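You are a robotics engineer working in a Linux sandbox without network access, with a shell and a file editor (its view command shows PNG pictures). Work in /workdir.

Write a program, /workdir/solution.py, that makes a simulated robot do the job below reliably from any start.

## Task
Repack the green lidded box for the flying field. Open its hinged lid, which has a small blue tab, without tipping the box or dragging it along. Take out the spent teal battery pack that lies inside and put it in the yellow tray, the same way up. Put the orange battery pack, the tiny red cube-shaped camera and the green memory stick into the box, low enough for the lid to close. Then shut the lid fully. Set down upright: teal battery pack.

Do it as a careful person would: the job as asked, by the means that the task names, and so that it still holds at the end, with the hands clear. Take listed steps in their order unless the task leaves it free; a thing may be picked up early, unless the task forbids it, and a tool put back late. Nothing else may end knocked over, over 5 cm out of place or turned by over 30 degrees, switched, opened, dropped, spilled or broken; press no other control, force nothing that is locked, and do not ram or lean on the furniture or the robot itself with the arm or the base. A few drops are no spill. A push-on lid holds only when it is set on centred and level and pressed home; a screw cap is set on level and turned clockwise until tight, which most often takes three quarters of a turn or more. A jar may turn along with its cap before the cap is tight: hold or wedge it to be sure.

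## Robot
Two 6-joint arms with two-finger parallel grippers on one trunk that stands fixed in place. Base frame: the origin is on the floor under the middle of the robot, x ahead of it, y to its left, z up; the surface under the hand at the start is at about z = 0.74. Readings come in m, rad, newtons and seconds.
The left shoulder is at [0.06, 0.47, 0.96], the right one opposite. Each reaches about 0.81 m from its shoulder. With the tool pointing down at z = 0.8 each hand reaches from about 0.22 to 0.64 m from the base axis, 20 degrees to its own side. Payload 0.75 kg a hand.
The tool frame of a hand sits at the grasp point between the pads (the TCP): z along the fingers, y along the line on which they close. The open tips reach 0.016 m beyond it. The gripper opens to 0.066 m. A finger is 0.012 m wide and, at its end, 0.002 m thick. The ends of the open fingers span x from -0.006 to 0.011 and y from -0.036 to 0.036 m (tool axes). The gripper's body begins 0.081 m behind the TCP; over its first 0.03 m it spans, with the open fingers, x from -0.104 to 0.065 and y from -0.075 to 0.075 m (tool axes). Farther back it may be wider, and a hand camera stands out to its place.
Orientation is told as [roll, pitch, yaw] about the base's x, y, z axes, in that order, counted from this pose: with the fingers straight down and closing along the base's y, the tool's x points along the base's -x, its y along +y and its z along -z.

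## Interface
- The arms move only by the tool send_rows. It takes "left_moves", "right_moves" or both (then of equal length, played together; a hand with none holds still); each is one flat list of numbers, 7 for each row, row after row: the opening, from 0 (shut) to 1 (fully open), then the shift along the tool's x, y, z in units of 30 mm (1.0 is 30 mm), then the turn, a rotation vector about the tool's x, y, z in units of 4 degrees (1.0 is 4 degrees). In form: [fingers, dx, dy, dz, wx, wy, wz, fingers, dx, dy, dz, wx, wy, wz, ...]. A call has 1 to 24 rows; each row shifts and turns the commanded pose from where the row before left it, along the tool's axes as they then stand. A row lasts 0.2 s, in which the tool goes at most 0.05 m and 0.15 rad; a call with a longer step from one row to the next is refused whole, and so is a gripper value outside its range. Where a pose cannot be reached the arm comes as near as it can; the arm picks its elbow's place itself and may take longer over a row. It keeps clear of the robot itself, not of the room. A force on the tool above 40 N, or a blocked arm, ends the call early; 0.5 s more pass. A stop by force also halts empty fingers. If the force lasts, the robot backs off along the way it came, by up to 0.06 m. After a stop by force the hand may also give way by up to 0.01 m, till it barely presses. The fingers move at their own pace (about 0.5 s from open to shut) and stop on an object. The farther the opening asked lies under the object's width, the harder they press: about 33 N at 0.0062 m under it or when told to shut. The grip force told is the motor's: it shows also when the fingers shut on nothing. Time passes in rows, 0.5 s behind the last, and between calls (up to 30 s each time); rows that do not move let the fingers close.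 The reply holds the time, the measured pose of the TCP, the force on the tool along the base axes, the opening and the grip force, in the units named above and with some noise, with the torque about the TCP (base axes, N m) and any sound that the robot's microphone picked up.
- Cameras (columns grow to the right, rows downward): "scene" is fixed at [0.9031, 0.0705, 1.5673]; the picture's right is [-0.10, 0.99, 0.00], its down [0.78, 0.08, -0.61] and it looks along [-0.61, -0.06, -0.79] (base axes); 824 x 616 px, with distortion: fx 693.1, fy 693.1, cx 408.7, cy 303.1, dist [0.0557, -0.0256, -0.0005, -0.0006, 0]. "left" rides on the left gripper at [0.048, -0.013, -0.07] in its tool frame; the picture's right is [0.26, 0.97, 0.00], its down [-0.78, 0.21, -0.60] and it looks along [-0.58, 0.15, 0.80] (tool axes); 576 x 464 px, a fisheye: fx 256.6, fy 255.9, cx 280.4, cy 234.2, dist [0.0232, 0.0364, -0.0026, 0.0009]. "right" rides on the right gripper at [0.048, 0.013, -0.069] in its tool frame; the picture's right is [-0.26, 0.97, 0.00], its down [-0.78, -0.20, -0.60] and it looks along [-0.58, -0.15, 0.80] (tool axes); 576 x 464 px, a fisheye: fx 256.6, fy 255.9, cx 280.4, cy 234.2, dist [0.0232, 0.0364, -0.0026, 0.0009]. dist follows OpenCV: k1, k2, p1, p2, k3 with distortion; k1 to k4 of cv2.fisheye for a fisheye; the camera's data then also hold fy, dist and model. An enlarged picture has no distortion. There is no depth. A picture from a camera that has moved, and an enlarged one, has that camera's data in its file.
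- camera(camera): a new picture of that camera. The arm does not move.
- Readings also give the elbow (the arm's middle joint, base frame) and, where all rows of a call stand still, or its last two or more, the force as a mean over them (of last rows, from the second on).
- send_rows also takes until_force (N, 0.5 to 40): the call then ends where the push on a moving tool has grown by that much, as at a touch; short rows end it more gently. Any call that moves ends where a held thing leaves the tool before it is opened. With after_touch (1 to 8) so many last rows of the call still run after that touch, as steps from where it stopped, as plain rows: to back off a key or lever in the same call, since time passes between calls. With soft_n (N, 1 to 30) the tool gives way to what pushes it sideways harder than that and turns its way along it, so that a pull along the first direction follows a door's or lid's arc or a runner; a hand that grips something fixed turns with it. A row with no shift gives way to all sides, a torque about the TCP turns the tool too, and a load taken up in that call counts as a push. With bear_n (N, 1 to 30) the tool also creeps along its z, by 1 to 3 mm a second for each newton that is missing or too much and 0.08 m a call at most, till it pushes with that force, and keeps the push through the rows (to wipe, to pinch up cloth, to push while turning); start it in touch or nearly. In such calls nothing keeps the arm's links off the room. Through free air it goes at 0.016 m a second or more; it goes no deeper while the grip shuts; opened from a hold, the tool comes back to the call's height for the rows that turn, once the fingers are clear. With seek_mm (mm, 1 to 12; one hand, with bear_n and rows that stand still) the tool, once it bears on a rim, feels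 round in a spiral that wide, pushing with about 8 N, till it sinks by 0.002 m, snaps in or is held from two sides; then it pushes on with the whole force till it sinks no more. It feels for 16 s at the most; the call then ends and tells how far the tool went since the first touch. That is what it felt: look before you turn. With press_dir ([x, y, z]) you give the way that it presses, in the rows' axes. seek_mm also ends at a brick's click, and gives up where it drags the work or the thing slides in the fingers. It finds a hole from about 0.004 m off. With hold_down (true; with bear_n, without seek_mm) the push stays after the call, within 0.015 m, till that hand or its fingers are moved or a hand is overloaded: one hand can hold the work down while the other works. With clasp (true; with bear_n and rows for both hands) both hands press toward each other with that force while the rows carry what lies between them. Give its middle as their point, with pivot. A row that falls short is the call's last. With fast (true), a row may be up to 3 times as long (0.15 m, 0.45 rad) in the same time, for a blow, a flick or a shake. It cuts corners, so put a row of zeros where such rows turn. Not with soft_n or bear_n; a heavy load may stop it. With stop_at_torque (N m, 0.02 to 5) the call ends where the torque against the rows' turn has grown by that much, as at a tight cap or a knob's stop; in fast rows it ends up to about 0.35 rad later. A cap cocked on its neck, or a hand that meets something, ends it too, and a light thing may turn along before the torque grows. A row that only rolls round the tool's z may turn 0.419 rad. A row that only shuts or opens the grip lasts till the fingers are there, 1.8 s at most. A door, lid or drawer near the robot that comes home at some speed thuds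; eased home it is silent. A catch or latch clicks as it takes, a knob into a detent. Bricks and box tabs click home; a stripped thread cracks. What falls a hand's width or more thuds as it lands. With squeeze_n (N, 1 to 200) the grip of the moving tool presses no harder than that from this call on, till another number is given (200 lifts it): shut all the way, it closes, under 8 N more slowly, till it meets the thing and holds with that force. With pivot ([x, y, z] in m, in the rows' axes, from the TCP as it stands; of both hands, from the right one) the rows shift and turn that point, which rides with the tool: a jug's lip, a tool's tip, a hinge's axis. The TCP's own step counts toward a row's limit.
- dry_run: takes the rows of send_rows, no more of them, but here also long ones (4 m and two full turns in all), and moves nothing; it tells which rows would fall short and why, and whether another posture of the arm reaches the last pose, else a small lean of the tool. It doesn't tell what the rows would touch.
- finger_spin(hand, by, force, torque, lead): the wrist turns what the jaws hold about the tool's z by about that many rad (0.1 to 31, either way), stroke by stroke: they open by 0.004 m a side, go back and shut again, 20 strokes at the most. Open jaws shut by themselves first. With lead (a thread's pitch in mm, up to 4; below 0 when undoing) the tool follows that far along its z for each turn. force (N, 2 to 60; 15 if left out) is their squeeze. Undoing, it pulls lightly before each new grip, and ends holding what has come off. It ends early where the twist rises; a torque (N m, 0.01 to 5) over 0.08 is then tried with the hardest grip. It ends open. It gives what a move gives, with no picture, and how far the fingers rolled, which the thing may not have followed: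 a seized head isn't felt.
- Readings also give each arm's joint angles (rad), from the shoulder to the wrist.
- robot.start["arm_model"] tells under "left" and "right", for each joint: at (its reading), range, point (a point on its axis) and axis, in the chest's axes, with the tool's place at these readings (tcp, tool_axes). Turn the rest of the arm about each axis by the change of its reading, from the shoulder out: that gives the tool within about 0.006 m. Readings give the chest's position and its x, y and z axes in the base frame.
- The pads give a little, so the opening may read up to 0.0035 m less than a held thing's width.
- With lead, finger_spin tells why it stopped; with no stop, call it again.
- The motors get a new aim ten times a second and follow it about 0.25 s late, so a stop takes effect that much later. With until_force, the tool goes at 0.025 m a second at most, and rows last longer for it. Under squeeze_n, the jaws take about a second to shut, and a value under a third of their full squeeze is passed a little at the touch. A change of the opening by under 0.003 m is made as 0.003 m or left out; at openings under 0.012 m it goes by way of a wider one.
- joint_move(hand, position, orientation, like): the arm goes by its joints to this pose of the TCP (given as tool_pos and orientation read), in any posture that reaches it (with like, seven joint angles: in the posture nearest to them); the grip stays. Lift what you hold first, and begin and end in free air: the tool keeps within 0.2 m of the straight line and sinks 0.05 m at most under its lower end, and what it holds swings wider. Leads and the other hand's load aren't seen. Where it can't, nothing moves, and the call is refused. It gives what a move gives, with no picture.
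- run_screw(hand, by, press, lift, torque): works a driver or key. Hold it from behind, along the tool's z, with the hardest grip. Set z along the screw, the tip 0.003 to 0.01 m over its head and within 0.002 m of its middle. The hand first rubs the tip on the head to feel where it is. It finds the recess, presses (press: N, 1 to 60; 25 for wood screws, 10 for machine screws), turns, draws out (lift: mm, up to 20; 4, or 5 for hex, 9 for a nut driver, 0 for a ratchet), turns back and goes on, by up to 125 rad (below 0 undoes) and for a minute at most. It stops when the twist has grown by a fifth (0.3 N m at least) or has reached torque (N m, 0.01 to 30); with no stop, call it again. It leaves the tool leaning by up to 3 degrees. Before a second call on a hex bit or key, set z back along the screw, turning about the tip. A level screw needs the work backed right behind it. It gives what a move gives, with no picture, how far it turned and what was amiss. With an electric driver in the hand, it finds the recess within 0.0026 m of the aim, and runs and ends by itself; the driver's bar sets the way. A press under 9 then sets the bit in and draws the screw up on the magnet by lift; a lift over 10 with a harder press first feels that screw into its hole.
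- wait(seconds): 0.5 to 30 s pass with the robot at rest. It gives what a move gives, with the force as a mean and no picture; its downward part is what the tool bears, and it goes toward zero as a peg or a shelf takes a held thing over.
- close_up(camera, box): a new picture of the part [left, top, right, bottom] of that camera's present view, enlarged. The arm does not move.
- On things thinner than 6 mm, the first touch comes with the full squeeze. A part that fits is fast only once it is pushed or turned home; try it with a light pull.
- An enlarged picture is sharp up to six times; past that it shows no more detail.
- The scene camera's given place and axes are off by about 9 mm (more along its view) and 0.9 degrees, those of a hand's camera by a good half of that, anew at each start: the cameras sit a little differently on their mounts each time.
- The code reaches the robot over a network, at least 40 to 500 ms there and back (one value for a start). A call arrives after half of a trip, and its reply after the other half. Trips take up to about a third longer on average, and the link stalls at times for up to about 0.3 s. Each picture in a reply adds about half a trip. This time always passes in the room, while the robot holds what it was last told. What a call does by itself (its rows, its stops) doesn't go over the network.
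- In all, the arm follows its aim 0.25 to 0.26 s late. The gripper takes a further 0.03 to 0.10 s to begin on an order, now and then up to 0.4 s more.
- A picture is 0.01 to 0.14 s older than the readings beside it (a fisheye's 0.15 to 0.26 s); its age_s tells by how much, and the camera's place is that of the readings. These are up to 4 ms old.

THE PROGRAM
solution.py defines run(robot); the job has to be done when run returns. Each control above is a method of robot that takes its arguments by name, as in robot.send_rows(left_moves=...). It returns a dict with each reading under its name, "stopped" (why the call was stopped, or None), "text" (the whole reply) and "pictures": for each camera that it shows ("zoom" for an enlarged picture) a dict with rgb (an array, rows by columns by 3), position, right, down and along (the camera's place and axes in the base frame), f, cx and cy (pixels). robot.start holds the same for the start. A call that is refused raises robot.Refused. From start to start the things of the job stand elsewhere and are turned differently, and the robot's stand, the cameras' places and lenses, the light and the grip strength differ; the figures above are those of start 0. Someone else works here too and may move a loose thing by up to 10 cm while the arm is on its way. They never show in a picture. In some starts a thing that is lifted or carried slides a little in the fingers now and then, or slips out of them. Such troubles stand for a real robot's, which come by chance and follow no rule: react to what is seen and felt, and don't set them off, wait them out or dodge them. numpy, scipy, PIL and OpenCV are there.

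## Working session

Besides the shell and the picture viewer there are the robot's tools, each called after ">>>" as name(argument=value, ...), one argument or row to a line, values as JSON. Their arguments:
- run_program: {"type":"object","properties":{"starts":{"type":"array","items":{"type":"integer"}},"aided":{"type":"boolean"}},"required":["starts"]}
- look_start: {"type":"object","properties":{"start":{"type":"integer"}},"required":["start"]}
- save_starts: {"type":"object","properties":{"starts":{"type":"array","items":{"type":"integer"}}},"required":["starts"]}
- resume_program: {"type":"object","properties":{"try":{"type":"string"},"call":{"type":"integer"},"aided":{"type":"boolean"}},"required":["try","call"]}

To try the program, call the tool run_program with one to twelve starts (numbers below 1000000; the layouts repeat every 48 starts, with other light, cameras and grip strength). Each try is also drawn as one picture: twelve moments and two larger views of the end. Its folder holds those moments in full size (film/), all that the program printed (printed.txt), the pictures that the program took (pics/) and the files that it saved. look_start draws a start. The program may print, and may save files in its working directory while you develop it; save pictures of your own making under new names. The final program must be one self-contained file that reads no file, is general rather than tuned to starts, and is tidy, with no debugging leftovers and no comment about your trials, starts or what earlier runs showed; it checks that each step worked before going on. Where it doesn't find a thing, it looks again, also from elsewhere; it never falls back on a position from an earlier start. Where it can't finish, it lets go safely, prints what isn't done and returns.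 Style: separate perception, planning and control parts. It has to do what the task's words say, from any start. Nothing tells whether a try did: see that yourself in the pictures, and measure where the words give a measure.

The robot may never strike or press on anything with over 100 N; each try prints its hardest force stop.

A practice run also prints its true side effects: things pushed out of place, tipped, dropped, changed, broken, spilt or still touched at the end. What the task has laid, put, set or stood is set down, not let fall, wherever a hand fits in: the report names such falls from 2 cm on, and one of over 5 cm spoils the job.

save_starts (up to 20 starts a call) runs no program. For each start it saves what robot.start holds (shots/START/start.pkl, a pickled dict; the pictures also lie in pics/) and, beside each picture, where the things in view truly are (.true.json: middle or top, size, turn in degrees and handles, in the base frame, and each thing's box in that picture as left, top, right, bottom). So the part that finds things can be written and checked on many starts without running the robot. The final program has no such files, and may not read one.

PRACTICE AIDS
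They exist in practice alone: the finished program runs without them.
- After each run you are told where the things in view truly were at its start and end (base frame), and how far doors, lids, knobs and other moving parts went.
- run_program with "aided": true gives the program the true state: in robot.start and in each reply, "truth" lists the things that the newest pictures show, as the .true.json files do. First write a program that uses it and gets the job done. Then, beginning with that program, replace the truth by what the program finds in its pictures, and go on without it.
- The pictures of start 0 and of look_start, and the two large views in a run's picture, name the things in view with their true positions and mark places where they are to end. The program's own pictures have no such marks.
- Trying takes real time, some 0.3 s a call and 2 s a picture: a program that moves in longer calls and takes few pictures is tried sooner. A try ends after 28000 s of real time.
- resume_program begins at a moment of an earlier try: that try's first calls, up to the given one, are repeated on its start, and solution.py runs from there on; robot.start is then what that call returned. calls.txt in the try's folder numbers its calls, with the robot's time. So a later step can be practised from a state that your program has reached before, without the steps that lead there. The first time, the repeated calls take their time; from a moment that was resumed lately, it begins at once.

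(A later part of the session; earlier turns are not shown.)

```bash
cd /workdir; python3 -c "
import cv2,numpy as np
p='runs/004_start0/pics/'
a=cv2.imread(p+'022_right.png');b=cv2.imread(p+'023_zoom.png');c=cv2.imread(p+'024_zoom.png')
H=620
f=lambda x:np.pad(x,((0,H-x.shape[0]),(0,0),(0,0)))
cv2.imwrite('v/a.png',np.hstack([f(a),f(b),f(c)]))"
```

```text
(no output)
```

View /workdir/v/a.png

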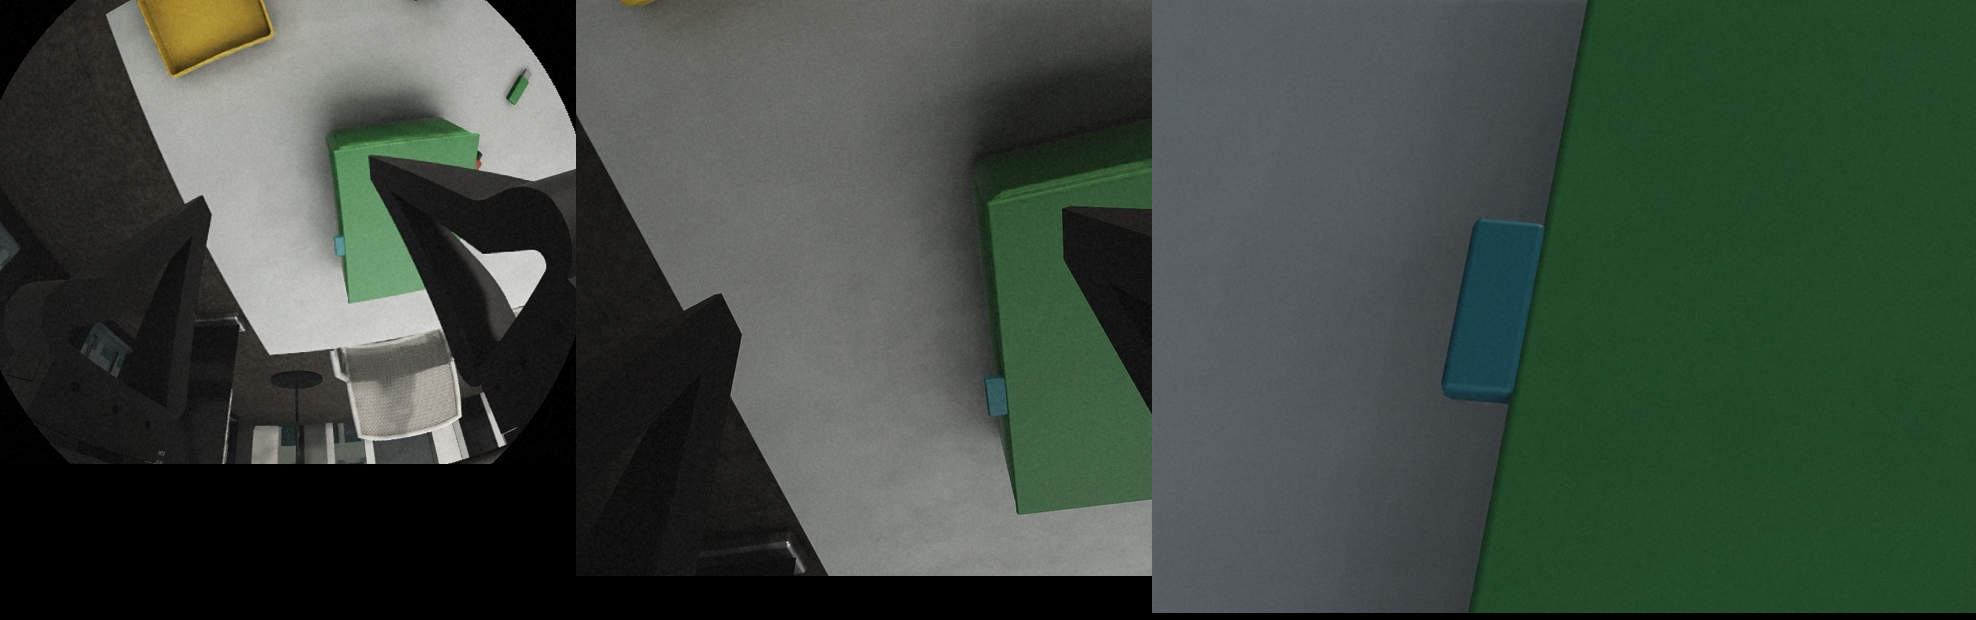

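View /workdir/runs/004_start0/film.png

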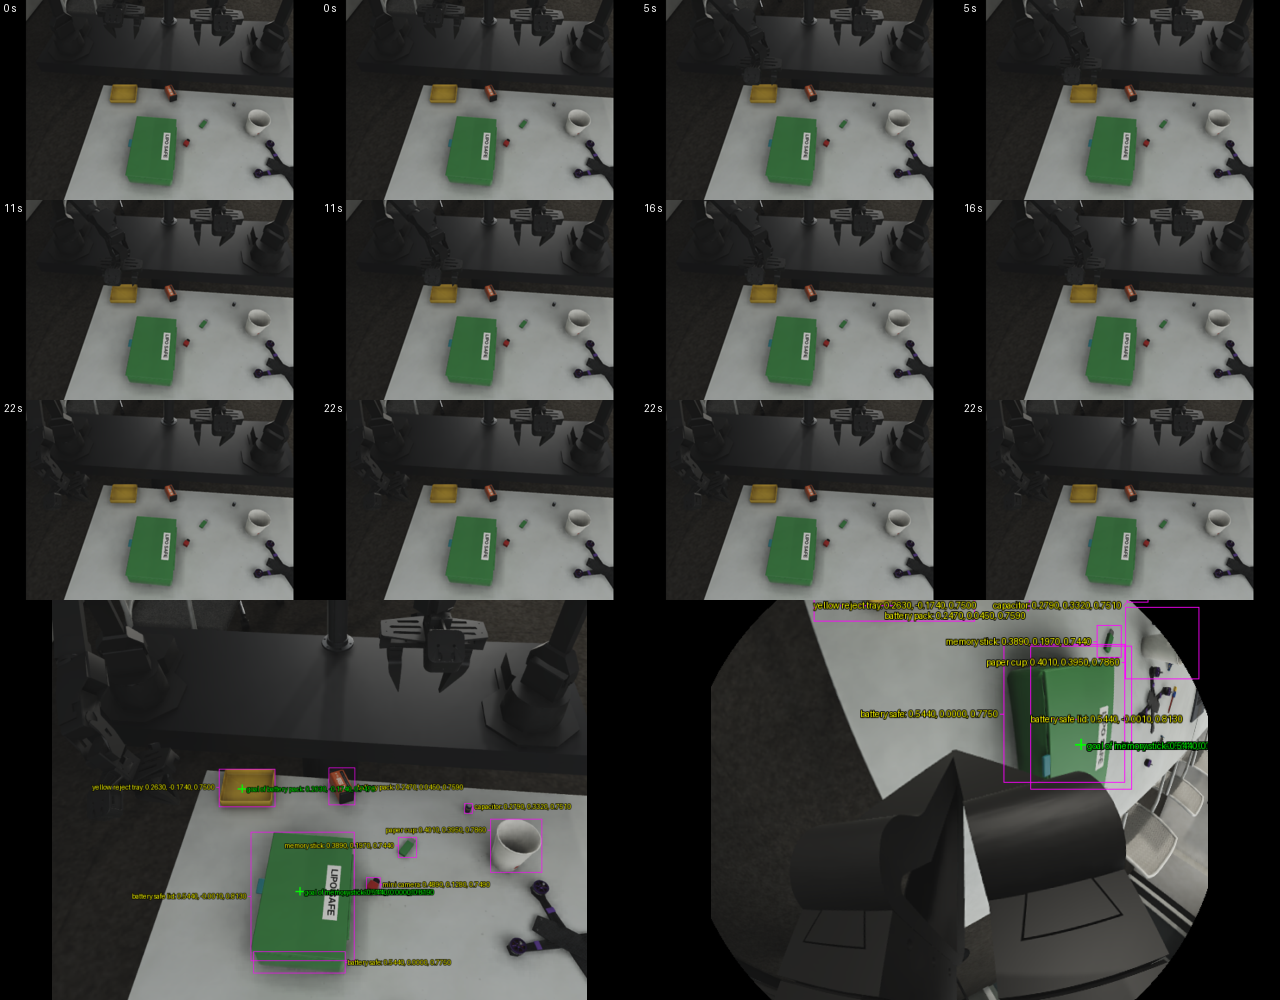

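```bash
mkdir -p /workdir/dev; cd /workdir/dev; cat > lib.py <<'E'
import numpy as np, cv2, pickle
from scipy.spatial.transform import Rotation as Rot
DOWN=np.diag([-1.,1.,-1.])
def rv(v): return Rot.from_rotvec(np.asarray(v,float)).as_matrix()
def vr(R): return Rot.from_matrix(R).as_rotvec()
def rpy2R(o): return Rot.from_euler('xyz',o).as_matrix()@DOWN
def R2rpy(R): return Rot.from_matrix(R@DOWN).as_euler('xyz')
def Rz(a): return rv([0,0,a])
def Rx(a): return rv([a,0,0])
def Ry(a): return rv([0,a,0])
D=np.radians
def unit(v): v=np.asarray(v,float); return v/np.linalg.norm(v,axis=-1,keepdims=True)
class Cam:
    def __init__(s,p):
        s.p=np.array(p['position'],float); R=np.array([p['right'],p['down'],p['along']],float).T
        u,_,vt=np.linalg.svd(R); s.R=u@vt
        s.f=np.array([p['f'],p.get('fy',p['f'])]); s.c=np.array([p['cx'],p['cy']])
        s.dist=np.array(p.get('dist',[0]*5),float); s.fish=p.get('model')=='fisheye'; s.rgb=p.get('rgb')
        s.K=np.array([[s.f[0],0,s.c[0]],[0,s.f[1],s.c[1]],[0,0,1]])
    def rays(s,uv):
        uv=np.asarray(uv,float).reshape(-1,2)
        if s.fish:
            m=(uv-s.c)/s.f; td=np.linalg.norm(m,axis=1)+1e-12; t=td.copy(); k=s.dist
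            for _ in range(8):
                t2=t*t; t-= (t*(1+t2*(k[0]+t2*(k[1]+t2*(k[2]+t2*k[3]))))-td)/(1+t2*(3*k[0]+t2*(5*k[1]+t2*(7*k[2]+t2*9*k[3]))))
            return np.c_[m*(np.sin(t)/td)[:,None],np.cos(t)]
        m=cv2.undistortPoints(uv[:,None],s.K,s.dist)[:,0]
        return unit(np.c_[m,np.ones(len(m))])
    def projc(s,X):
        X=np.asarray(X,float).reshape(-1,3)
        if s.fish:
            r=np.hypot(X[:,0],X[:,1])+1e-12; t=np.arctan2(r,X[:,2]); t2=t*t; k=s.dist
            return X[:,:2]*(t*(1+t2*(k[0]+t2*(k[1]+t2*(k[2]+t2*k[3]))))/r)[:,None]*s.f+s.c
        return cv2.projectPoints(X,np.zeros(3),np.zeros(3),s.K,s.dist)[0][:,0]
    def proj(s,X): return s.projc((np.asarray(X,float).reshape(-1,3)-s.p)@s.R)
    def onplane(s,uv,z):
        r=s.rays(uv)@s.R.T; return s.p+r*((z-s.p[2])/r[:,2])[:,None]
class Arm:
    def __init__(s,robot,side,r=None):
        s.robot=robot; s.side=side; s.read(r or robot.start); s.Rc=s.R.copy(); s.pc=s.p.copy(); s.grip=s.r[side+'_width']/0.066 if s.r[side+'_grip_force']<3 else 0.
    def read(s,r):
        s.r=r; s.p=np.array(r[s.side+'_tool_pos']); s.R=rpy2R(r[s.side+'_orientation']); s.q=np.array(r[s.side+'_joint angles']); s.F=np.array(r[s.side+'_wrist_force'])
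        if r.get('stopped'): print('STOP',r['stopped'])
    def path(s,poses,step=0.03,rot=0.12,grip=None,**kw):
        """poses: commanded poses"""
        if grip is not None: s.grip=grip
        rows=[]
        for p,R in poses:
            dp=p-s.pc; w=vr(s.Rc.T@R); n=max(1,int(np.ceil(max(np.linalg.norm(dp)/step,np.linalg.norm(w)/rot))))
            for i in range(n):
                rows.append([min(1,max(0,s.grip)),*(s.Rc.T@dp/n/0.03),*(w/n/D(4))]); s.Rc=s.Rc@rv(w/n)
            s.pc=np.array(p,float)
        for i in range(0,len(rows),24):
            s.read(s.robot.send_rows(**{s.side+'_moves':[float(x) for r in rows[i:i+24] for x in r]},**kw))
            if s.r['stopped']: break
        return s.r
    def go(s,p,R=None,fix=1,**kw):
        p=np.array(p,float); R=s.R if R is None else R
        for i in range(fix+1):
            s.path([(s.pc+p-s.p, R@s.R.T@s.Rc)],**kw)
            if s.r['stopped']: break
    def hold(s,grip,n=3,**kw):
        s.grip=grip; s.read(s.robot.send_rows(**{s.side+'_moves':[grip,0,0,0,0,0,0]*n},**kw))
    def show(s,tag=''):
        print(tag,'t',s.r['t'],'p',s.p,'off',np.round((s.p-s.pc)*1000,1),'rot',np.round(np.degrees(vr(s.R@s.Rc.T)),1),'F',s.F,'w',s.r[s.side+'_width'],s.r[s.side+'_grip_force'],{k:v for k,v in s.r.items() if 'sound' in k or 'hear' in k})
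E
cd ..; cat > solution.py <<'E'
import sys; sys.path.insert(0,'/workdir/dev')
from lib import *
def run(robot):
    T={t['name']:t for t in robot.start['truth']}
    b=np.array(T['battery safe']['centre']); log=[]
    a=Arm(robot,'right'); l=Arm(robot,'left')
    def snap(a,tag):
        a.show(tag)
        r=robot.camera(camera=a.side); log.append(dict(side=a.side,r={k:v for k,v in a.r.items() if k!='pictures'},pic=r['pictures'][a.side],pc=a.pc.copy(),Rc=a.Rc.copy(),tag=tag))
    l.go([0.25,0.35,1.05],DOWN,fix=0)
    for d,R in [([-0.15,-0.1,0.22],DOWN),([-0.2,-0.05,0.2],Rz(D(40))@DOWN),([-0.22,-0.05,0.12],Rz(D(0))@DOWN),([-0.2,-0.2,0.15],Rz(D(45))@DOWN),([-0.1,-0.2,0.2],Rz(D(90))@DOWN),
                ([0,-0.16,0.15],Rx(D(20))@Rz(D(90))@DOWN),([0,-0.16,0.1],Rx(D(40))@Rz(D(90))@DOWN),([0,-0.13,0.06],Rx(D(40))@Rz(D(90))@DOWN),([0,-0.13,0.06],Rx(D(60))@Rz(D(90))@DOWN),
                ([-0.05,-0.14,0.06],Rx(D(20))@Rz(D(60))@DOWN),([-0.05,-0.14,0.2],Rx(D(20))@Rz(D(60))@DOWN),([-0.2,-0.1,0.25],Rz(D(45))@Ry(D(-20))@DOWN)]:
        a.go(b+d,R); snap(a,str(d))
    a.go([0.25,-0.35,1.05],DOWN,fix=0)
    for d,R in [([-0.15,0.1,0.22],DOWN),([-0.2,0.05,0.2],Rz(D(-40))@DOWN),([-0.22,0.05,0.12],Rz(D(0))@DOWN),([-0.2,0.2,0.15],Rz(D(-45))@DOWN),([-0.1,0.2,0.2],Rz(D(-90))@DOWN),
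                ([0,0.16,0.15],Rx(D(-20))@Rz(D(-90))@DOWN),([-0.1,0.16,0.08],Rz(D(-60))@DOWN)]:
        l.go(b+d,R); snap(l,str(d))
    pickle.dump(dict(log=log,start=robot.start),open('log.pkl','wb'))
E
```

```text
(no output)
```

>>> run_program(
  starts=[0,6,13],
  aided=true,
)

```text
start 0: the program ran to its end; ended at 66 s after 59 calls; force stops 0; side effects: none; picture: runs/005_start0/film.png
truly, at the start (base frame, m): battery safe lid middle [0.544, -0.001, 0.813], turned to -0.0 degrees (shut 0.0, open 115.0); yellow reject tray middle [0.263, -0.174, 0.75], turned -85.0 degrees; battery pack middle [0.247, 0.045, 0.759], turned -154.0 degrees; battery safe middle [0.544, 0.0, 0.775], turned 0.0 degrees; mini camera middle [0.489, 0.128, 0.749], turned -119.0 degrees; memory stick middle [0.389, 0.197, 0.744], turned 147.0 degrees; capacitor middle [0.279, 0.332, 0.751], turned 45.0 degrees; paper cup middle [0.401, 0.395, 0.786], turned 133.0 degrees
truly, at the end (base frame, m): battery safe lid middle [0.544, -0.001, 0.813], turned to -0.0 degrees (shut 0.0, open 115.0); yellow reject tray middle [0.263, -0.174, 0.75], turned -85.0 degrees; battery pack middle [0.247, 0.045, 0.759], turned -154.0 degrees; battery safe middle [0.544, 0.0, 0.775], turned 0.0 degrees; mini camera middle [0.489, 0.128, 0.749], turned -119.0 degrees; memory stick middle [0.389, 0.197, 0.744], turned 147.0 degrees; paper cup middle [0.401, 0.395, 0.786], turned 133.0 degrees; capacitor middle [0.279, 0.332, 0.751], turned 45.0 degrees; wire reel middle [0.753, 0.179, 0.753], turned -49.0 degrees; half-built quadcopter middle [0.563, 0.484, 0.758], turned 63.0 degrees
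truly, parts that move: battery safe lid turns from 0 (shut) to 115 (open) degrees: -0 at the start, -0 to -0 on the way, -0 at the end
[-0.15, -0.1, 0.22] t 4.9 p [ 0.3948 -0.0991  0.9951] off [-3.3 -0.1  2.9] rot [-0.   0.3  0. ] F [-12.7 -12.2  -2.7] w 0.066 0.1 {}
[-0.2, -0.05, 0.2] t 8.2 p [ 0.3441 -0.0478  0.9752] off [1.2 0.8 4.9] rot [ 0.6 -0.4 -0.1] F [-4.1 -6.6  0. ] w 0.066 0.0 {}
[-0.22, -0.05, 0.12] t 11.4 p [ 0.323  -0.0492  0.8932] off [2.4 1.1 4.8] rot [ 0.9 -0.1 -0. ] F [3.6 4.9 6.3] w 0.066 0.0 {}
[-0.2, -0.2, 0.15] t 14.8 p [ 0.3436 -0.2026  0.9212] off [ -1.7   0.4 -10.5] rot [-0.5  1.1  0. ] F [ 2.8  4.8 -5.9] w 0.066 0.1 {}
[-0.1, -0.2, 0.2] t 18.2 p [ 0.4454 -0.2015  0.9766] off [-1.5 -1.   2.1] rot [ 0.8  0.5 -0.1] F [-13.5 -10.1  -3.4] w 0.066 0.1 {}
[0, -0.16, 0.15] t 21.1 p [ 0.5455 -0.1583  0.9244] off [-2.6  2.2 -0.2] rot [0.2 0.7 0.3] F [-12.2  -6.1   1. ] w 0.066 0.1 {}
[0, -0.16, 0.1] t 23.8 p [ 0.5427 -0.1601  0.8664] off [ -2.5   2.6 -13.9] rot [0.  1.6 0.5] F [18.8  7.7 -3.5] w 0.066 0.0 {}
[0, -0.13, 0.06] t 26.1 p [ 0.5448 -0.1292  0.8352] off [-2.7 -1.   1.4] rot [0.3 0.7 0. ] F [-18.   -9.5   3.4] w 0.066 0.1 {}
[0, -0.13, 0.06] t 28.8 p [ 0.544  -0.1287  0.8352] off [1.6 5.  5.5] rot [ 0.4 -0.6  0.3] F [4.3 2.1 3.3] w 0.066 0.1 {}
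[-0.05, -0.14, 0.06] t 32.6 p [ 0.4934 -0.1412  0.8309] off [ -4.8  -3.1 -20.4] rot [-0.9  2.5 -0.2] F [-3.4 -2.4 -8.4] w 0.066 0.0 {}
[-0.05, -0.14, 0.2] t 35.6 p [ 0.4967 -0.1386  0.9816] off [  2.5   0.8 -15.5] rot [-0.5  1.4  0.1] F [22.4 13.5  3.4] w 0.066 0.0 {}
[-0.2, -0.1, 0.25] t 39.0 p [ 0.3416 -0.0999  1.0255] off [ 0.9  2.1 -8. ] rot [-0.8  0.8  0.3] F [ 9.8 16.3  5.2] w 0.066 0.1 {}
[-0.15, 0.1, 0.22] t 45.6 p [0.395  0.099  0.9949] off [-1.4  2.5  2.6] rot [-0.2  0.2  0. ] F [-15.9  18.7  -7.8] w 0.066 0.1 {}
[-0.2, 0.05, 0.2] t 48.8 p [0.3455 0.0484 0.9762] off [1.2 0.5 4.9] rot [-0.  -0.4  0.2] F [ 3.3 -4.3  6.2] w 0.066 0.1 {}
[-0.22, 0.05, 0.12] t 52.0 p [0.3219 0.0508 0.8916] off [0.2 1.2 3.8] rot [-0.3 -0.4 -0.2] F [-8.4 14.7 -0.5] w 0.066 0.1 {}
[-0.2, 0.2, 0.15] t 55.4 p [0.3457 0.2005 0.9249] off [ 1.2 -2.  -5.9] rot [0.6 0.5 0.1] F [ 11.2 -13.2  -1.4] w 0.066 0.0 {}
[-0.1, 0.2, 0.2] t 58.9 p [0.4452 0.2016 0.9759] off [-1.1  1.8  2.7] rot [-0.5  0.1 -0. ] F [-17.   12.4  -5.9] w 0.066 0.2 {}
[0, 0.16, 0.15] t 61.8 p [0.5453 0.1593 0.9247] off [-1.9 -0.8  1.9] rot [ 0.   0.5 -0.1] F [-21.4   9.6  -2.2] w 0.066 0.1 {}
[-0.1, 0.16, 0.08] t 65.1 p [0.4443 0.1598 0.8547] off [  0.3   1.3 -12.9] rot [0.7 1.2 0. ] F [13.3 -9.7 -5.5] w 0.066 0.2 {}

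start 6: the program ran to its end; ended at 55 s after 59 calls; force stops 0; side effects: none; picture: runs/005_start6/film.png
truly, at the start (base frame, m): battery safe lid middle [0.495, -0.001, 0.813], turned to -0.0 degrees (shut 0.0, open 115.0); yellow reject tray middle [0.342, -0.204, 0.75], turned 154.0 degrees; battery pack middle [0.28, -0.07, 0.759], turned 92.0 degrees; battery safe middle [0.495, 0.0, 0.775], turned 0.0 degrees; mini camera middle [0.344, 0.134, 0.749], turned -88.0 degrees; memory stick middle [0.33, -0.014, 0.744], turned 92.0 degrees; capacitor middle [0.279, 0.332, 0.751], turned 45.0 degrees; paper cup middle [0.401, 0.395, 0.786], turned 133.0 degrees
truly, at the end (base frame, m): battery safe lid middle [0.495, -0.001, 0.813], turned to -0.0 degrees (shut 0.0, open 115.0); yellow reject tray middle [0.342, -0.204, 0.75], turned 154.0 degrees; battery pack middle [0.28, -0.07, 0.759], turned 92.0 degrees; battery safe middle [0.495, 0.0, 0.775], turned 0.0 degrees; mini camera middle [0.344, 0.134, 0.749], turned -88.0 degrees; memory stick middle [0.33, -0.014, 0.744], turned 92.0 degrees; paper cup middle [0.401, 0.395, 0.786], turned 133.0 degrees; wire reel middle [0.703, 0.179, 0.753], turned -49.0 degrees; half-built quadcopter middle [0.563, 0.484, 0.758], turned 63.0 degrees
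truly, parts that move: battery safe lid turns from 0 (shut) to 115 (open) degrees: -0 at the start, -0 to -0 on the way, -0 at the end
[-0.15, -0.1, 0.22] t 4.8 p [ 0.3456 -0.0991  0.9953] off [-1.   1.4  7. ] rot [ 0.7 -0.3  0.1] F [1.1 2.1 6.1] w 0.066 0.2 {}
[-0.2, -0.05, 0.2] t 7.4 p [ 0.2955 -0.0498  0.9743] off [ 1.1 -2.4  3.9] rot [ 0.  -0.  -0.4] F [ -7.8 -15.9  -3.5] w 0.066 0.1 {}
[-0.22, -0.05, 0.12] t 10.2 p [ 0.2742 -0.0503  0.8918] off [2.3 1.2 4.7] rot [ 0.5 -0.3  0.4] F [2.  4.6 3.7] w 0.066 0.0 {}
[-0.2, -0.2, 0.15] t 13.0 p [ 0.2955 -0.2013  0.9245] off [ 0.7  1.6 -6. ] rot [-0.6  0.5  0.2] F [ 7.7  9.5 -3.8] w 0.066 0.1 {}
[-0.1, -0.2, 0.2] t 15.9 p [ 0.3955 -0.2007  0.9753] off [-1.9 -0.7  1.6] rot [ 0.4  0.1 -0.4] F [-11.5 -10.2  -3.4] w 0.066 0.1 {}
[0, -0.16, 0.15] t 18.2 p [ 0.4976 -0.158   0.9244] off [-0.6  0.9 -0.7] rot [0.  0.  0.3] F [3.7 2.6 3.7] w 0.066 0.0 {}
[0, -0.16, 0.1] t 20.3 p [ 0.4952 -0.1591  0.8759] off [-0.2  3.   6.5] rot [ 0.5 -0.3  0.5] F [2.  2.  5.3] w 0.066 0.0 {}
[0, -0.13, 0.06] t 22.2 p [ 0.4948 -0.1296  0.8327] off [-1.5 -0.7 -0.1] rot [0.1 0.5 0.1] F [-11.4  -8.    2.4] w 0.066 0.0 {}
[0, -0.13, 0.06] t 24.4 p [ 0.4956 -0.1291  0.8347] off [2.1 4.6 5.3] rot [ 0.4 -0.7  0.3] F [2.4 2.5 3.5] w 0.066 0.0 {}
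[-0.05, -0.14, 0.06] t 27.4 p [ 0.4458 -0.1404  0.8314] off [ -4.2  -2.8 -17.9] rot [-0.7  2.   0.1] F [-0.4 -0.2 -8. ] w 0.066 0.1 {}
[-0.05, -0.14, 0.2] t 29.9 p [ 0.4467 -0.1387  0.9793] off [  1.6   1.  -13.5] rot [-0.6  1.5 -0.1] F [15.9 11.5 -0.2] w 0.066 0.0 {}
[-0.2, -0.1, 0.25] t 32.6 p [ 0.2934 -0.102   1.0248] off [ 2.9  0.4 -8. ] rot [-1.1  0.5  0.1] F [ 8.9 14.7  3.6] w 0.066 0.2 {}
[-0.15, 0.1, 0.22] t 38.4 p [0.3456 0.0991 0.9946] off [-1.1  2.1  2.9] rot [-0.3 -0.3  0.1] F [-11.5  15.5  -6.1] w 0.066 0.0 {}
[-0.2, 0.05, 0.2] t 41.2 p [0.2956 0.0489 0.9743] off [0.9 2.3 2.7] rot [ 0.1 -0.2  0.5] F [-0.6  2.7  3.2] w 0.066 0.0 {}
[-0.22, 0.05, 0.12] t 43.9 p [0.2744 0.0499 0.8944] off [ 1.3 -0.5  7.2] rot [-0.6 -0.7 -0.2] F [ 1.9 -3.4  7.1] w 0.066 0.0 {}
[-0.2, 0.2, 0.15] t 46.8 p [0.2954 0.1999 0.9259] off [-0.1 -1.1 -4.6] rot [ 0.9  0.5 -0.1] F [  9.4 -11.7  -1.3] w 0.066 0.1 {}
[-0.1, 0.2, 0.2] t 49.7 p [0.3957 0.201  0.9755] off [-0.5  2.   2.5] rot [-0.4  0.1  0.1] F [-11.6  10.5  -4.9] w 0.066 0.1 {}
[0, 0.16, 0.15] t 52.1 p [0.4953 0.1603 0.9245] off [-2.8 -0.1  3.7] rot [ 0.1  0.2 -0.1] F [-11.    5.7   1.9] w 0.066 0.1 {}
[-0.1, 0.16, 0.08] t 55.0 p [0.3943 0.1615 0.8506] off [ -1.1   2.1 -11.7] rot [ 0.7  1.3 -0.2] F [10.9 -9.1 -6.8] w 0.066 0.1 {}

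start 13: the program ran to its end; ended at 79 s after 59 calls; force stops 0; side effects: none; picture: runs/005_start13/film.png
truly, at the start (base frame, m): battery safe lid middle [0.51, -0.049, 0.813], turned to -0.0 degrees (shut 0.0, open 115.0); yellow reject tray middle [0.463, -0.291, 0.75], turned 93.0 degrees; battery pack middle [0.319, -0.105, 0.759], turned -105.0 degrees; battery safe middle [0.51, -0.048, 0.775], turned 0.0 degrees; mini camera middle [0.34, 0.08, 0.749], turned -8.0 degrees; memory stick middle [0.345, -0.017, 0.744], turned -24.0 degrees; capacitor middle [0.329, 0.232, 0.751], turned 45.0 degrees; paper cup middle [0.451, 0.295, 0.786], turned 133.0 degrees; capacitor middle [0.387, 0.353, 0.751], turned 96.0 degrees
truly, at the end (base frame, m): battery safe lid middle [0.51, -0.049, 0.813], turned to -0.0 degrees (shut 0.0, open 115.0); yellow reject tray middle [0.463, -0.291, 0.75], turned 93.0 degrees; battery pack middle [0.319, -0.105, 0.759], turned -105.0 degrees; battery safe middle [0.51, -0.048, 0.775], turned 0.0 degrees; mini camera middle [0.34, 0.08, 0.749], turned -8.0 degrees; memory stick middle [0.345, -0.017, 0.744], turned -24.0 degrees; capacitor middle [0.329, 0.232, 0.751], turned 45.0 degrees; paper cup middle [0.451, 0.295, 0.786], turned 133.0 degrees; wire reel middle [0.718, 0.131, 0.753], turned -49.0 degrees; half-built quadcopter middle [0.613, 0.384, 0.758], turned 63.0 degrees
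truly, parts that move: battery safe lid turns from 0 (shut) to 115 (open) degrees: -0 at the start, -0 to -0 on the way, -0 at the end
[-0.15, -0.1, 0.22] t 5.5 p [ 0.3617 -0.1464  0.9943] off [-2.7 -3.2  2.4] rot [0.1 0.3 0.1] F [-11.1 -12.   -3.3] w 0.0661 0.0 {}
[-0.2, -0.05, 0.2] t 9.6 p [ 0.31   -0.0965  0.9747] off [-0.3  0.9  3.6] rot [ 0.5 -0.4 -0.3] F [-5.2 -7.8 -0.2] w 0.0661 0.0 {}
[-0.22, -0.05, 0.12] t 13.5 p [ 0.289  -0.0979  0.8944] off [0.6 0.  5.5] rot [ 0.5 -0.5  0. ] F [-1.2 -2.4  5.5] w 0.0661 0.0 {}
[-0.2, -0.2, 0.15] t 17.9 p [ 0.3097 -0.249   0.9235] off [-1.8  2.9 -9.3] rot [-0.7  1.   0.4] F [ 4.5  5.4 -6.8] w 0.0661 0.0 {}
[-0.1, -0.2, 0.2] t 22.0 p [ 0.4117 -0.2485  0.976 ] off [-2.  -2.4  1.8] rot [ 0.7  0.1 -0.2] F [-12.1  -8.5  -2.6] w 0.0661 0.2 {}
[0, -0.16, 0.15] t 25.5 p [ 0.514  -0.2068  0.9254] off [0.2 1.4 3.7] rot [ 0.3 -0.1  0.1] F [3.  1.7 4.5] w 0.0661 0.0 {}
[0, -0.16, 0.1] t 28.9 p [ 0.5094 -0.2076  0.8747] off [-0.5  1.9  6.8] rot [ 0.4 -0.6  0.6] F [1.7 0.9 5.4] w 0.0661 0.0 {}
[0, -0.13, 0.06] t 32.0 p [ 0.511  -0.1763  0.8338] off [-0.8 -0.7  3.8] rot [0.5 0.4 0.2] F [-13.3  -5.2   4.8] w 0.0661 0.0 {}
[0, -0.13, 0.06] t 35.3 p [ 0.5095 -0.1768  0.8344] off [0.9 3.7 6.4] rot [ 0.1 -0.7  0.1] F [2.2 1.9 3.5] w 0.0661 0.0 {}
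[-0.05, -0.14, 0.06] t 39.6 p [ 0.46   -0.1881  0.8325] off [ -4.8  -2.1 -17.2] rot [-0.5  2.2 -0.1] F [ 0.4  0.7 -8.8] w 0.0661 0.0 {}
[-0.05, -0.14, 0.2] t 43.2 p [ 0.4626 -0.187   0.9802] off [  2.2  -0.2 -13.3] rot [-0.8  1.6 -0.2] F [17.8  8.9 -0.1] w 0.0661 0.0 {}
[-0.2, -0.1, 0.25] t 47.2 p [ 0.3076 -0.1475  1.0267] off [-1.2  3.  -7. ] rot [-1.   0.3  0.2] F [ 7.8 12.5  3.4] w 0.0661 0.1 {}
[-0.15, 0.1, 0.22] t 54.6 p [0.3605 0.0499 0.9954] off [-1.2 -1.1  5.5] rot [-0.1 -0.   0.1] F [-13.7  19.6  -7.9] w 0.0661 0.1 {}
[-0.2, 0.05, 0.2] t 58.4 p [0.3106 0.0013 0.9733] off [0.3 0.6 4.6] rot [0.  0.  0.2] F [-11.2  23.   -6.2] w 0.0661 0.1 {}
[-0.22, 0.05, 0.12] t 62.3 p [0.2901 0.0017 0.8874] off [  1.    0.  -10.1] rot [1.1 0.5 0.1] F [  6.9 -12.2  -2.5] w 0.0661 0.1 {}
[-0.2, 0.2, 0.15] t 66.4 p [0.3099 0.1529 0.9255] off [ 1.4 -0.2 -3.7] rot [0.7 1.1 0.1] F [ 11.3 -12.3   0.4] w 0.0661 0.0 {}
[-0.1, 0.2, 0.2] t 70.5 p [0.4107 0.1515 0.9741] off [-2.5  0.3  2. ] rot [-0.5  0.2  0.2] F [-13.   12.2  -5.4] w 0.0661 0.1 {}
[0, 0.16, 0.15] t 74.3 p [0.5123 0.1113 0.9244] off [-1.7  0.2  1.5] rot [-0.1  0.2  0. ] F [ 2.  -0.9  3.2] w 0.0661 0.0 {}
[-0.1, 0.16, 0.08] t 78.4 p [0.4104 0.1125 0.8513] off [ -1.1   1.9 -12.9] rot [ 0.8  1.5 -0.1] F [ 12.  -10.2  -6. ] w 0.0661 0.0 {}
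```

```bash
cd /workdir; python3 -c "
import pickle,cv2,numpy as np
L=pickle.load(open('runs/005_start0/log.pkl','rb'))['log']
ims=[L[i]['pic']['rgb'][:,:,::-1] for i in [1,2,3,5,7,8,13,17,18]]
cv2.imwrite('v/a.png',np.vstack([np.hstack(ims[i*3:i*3+3]) for i in range(3)]))"
```

```text
(no output)
```

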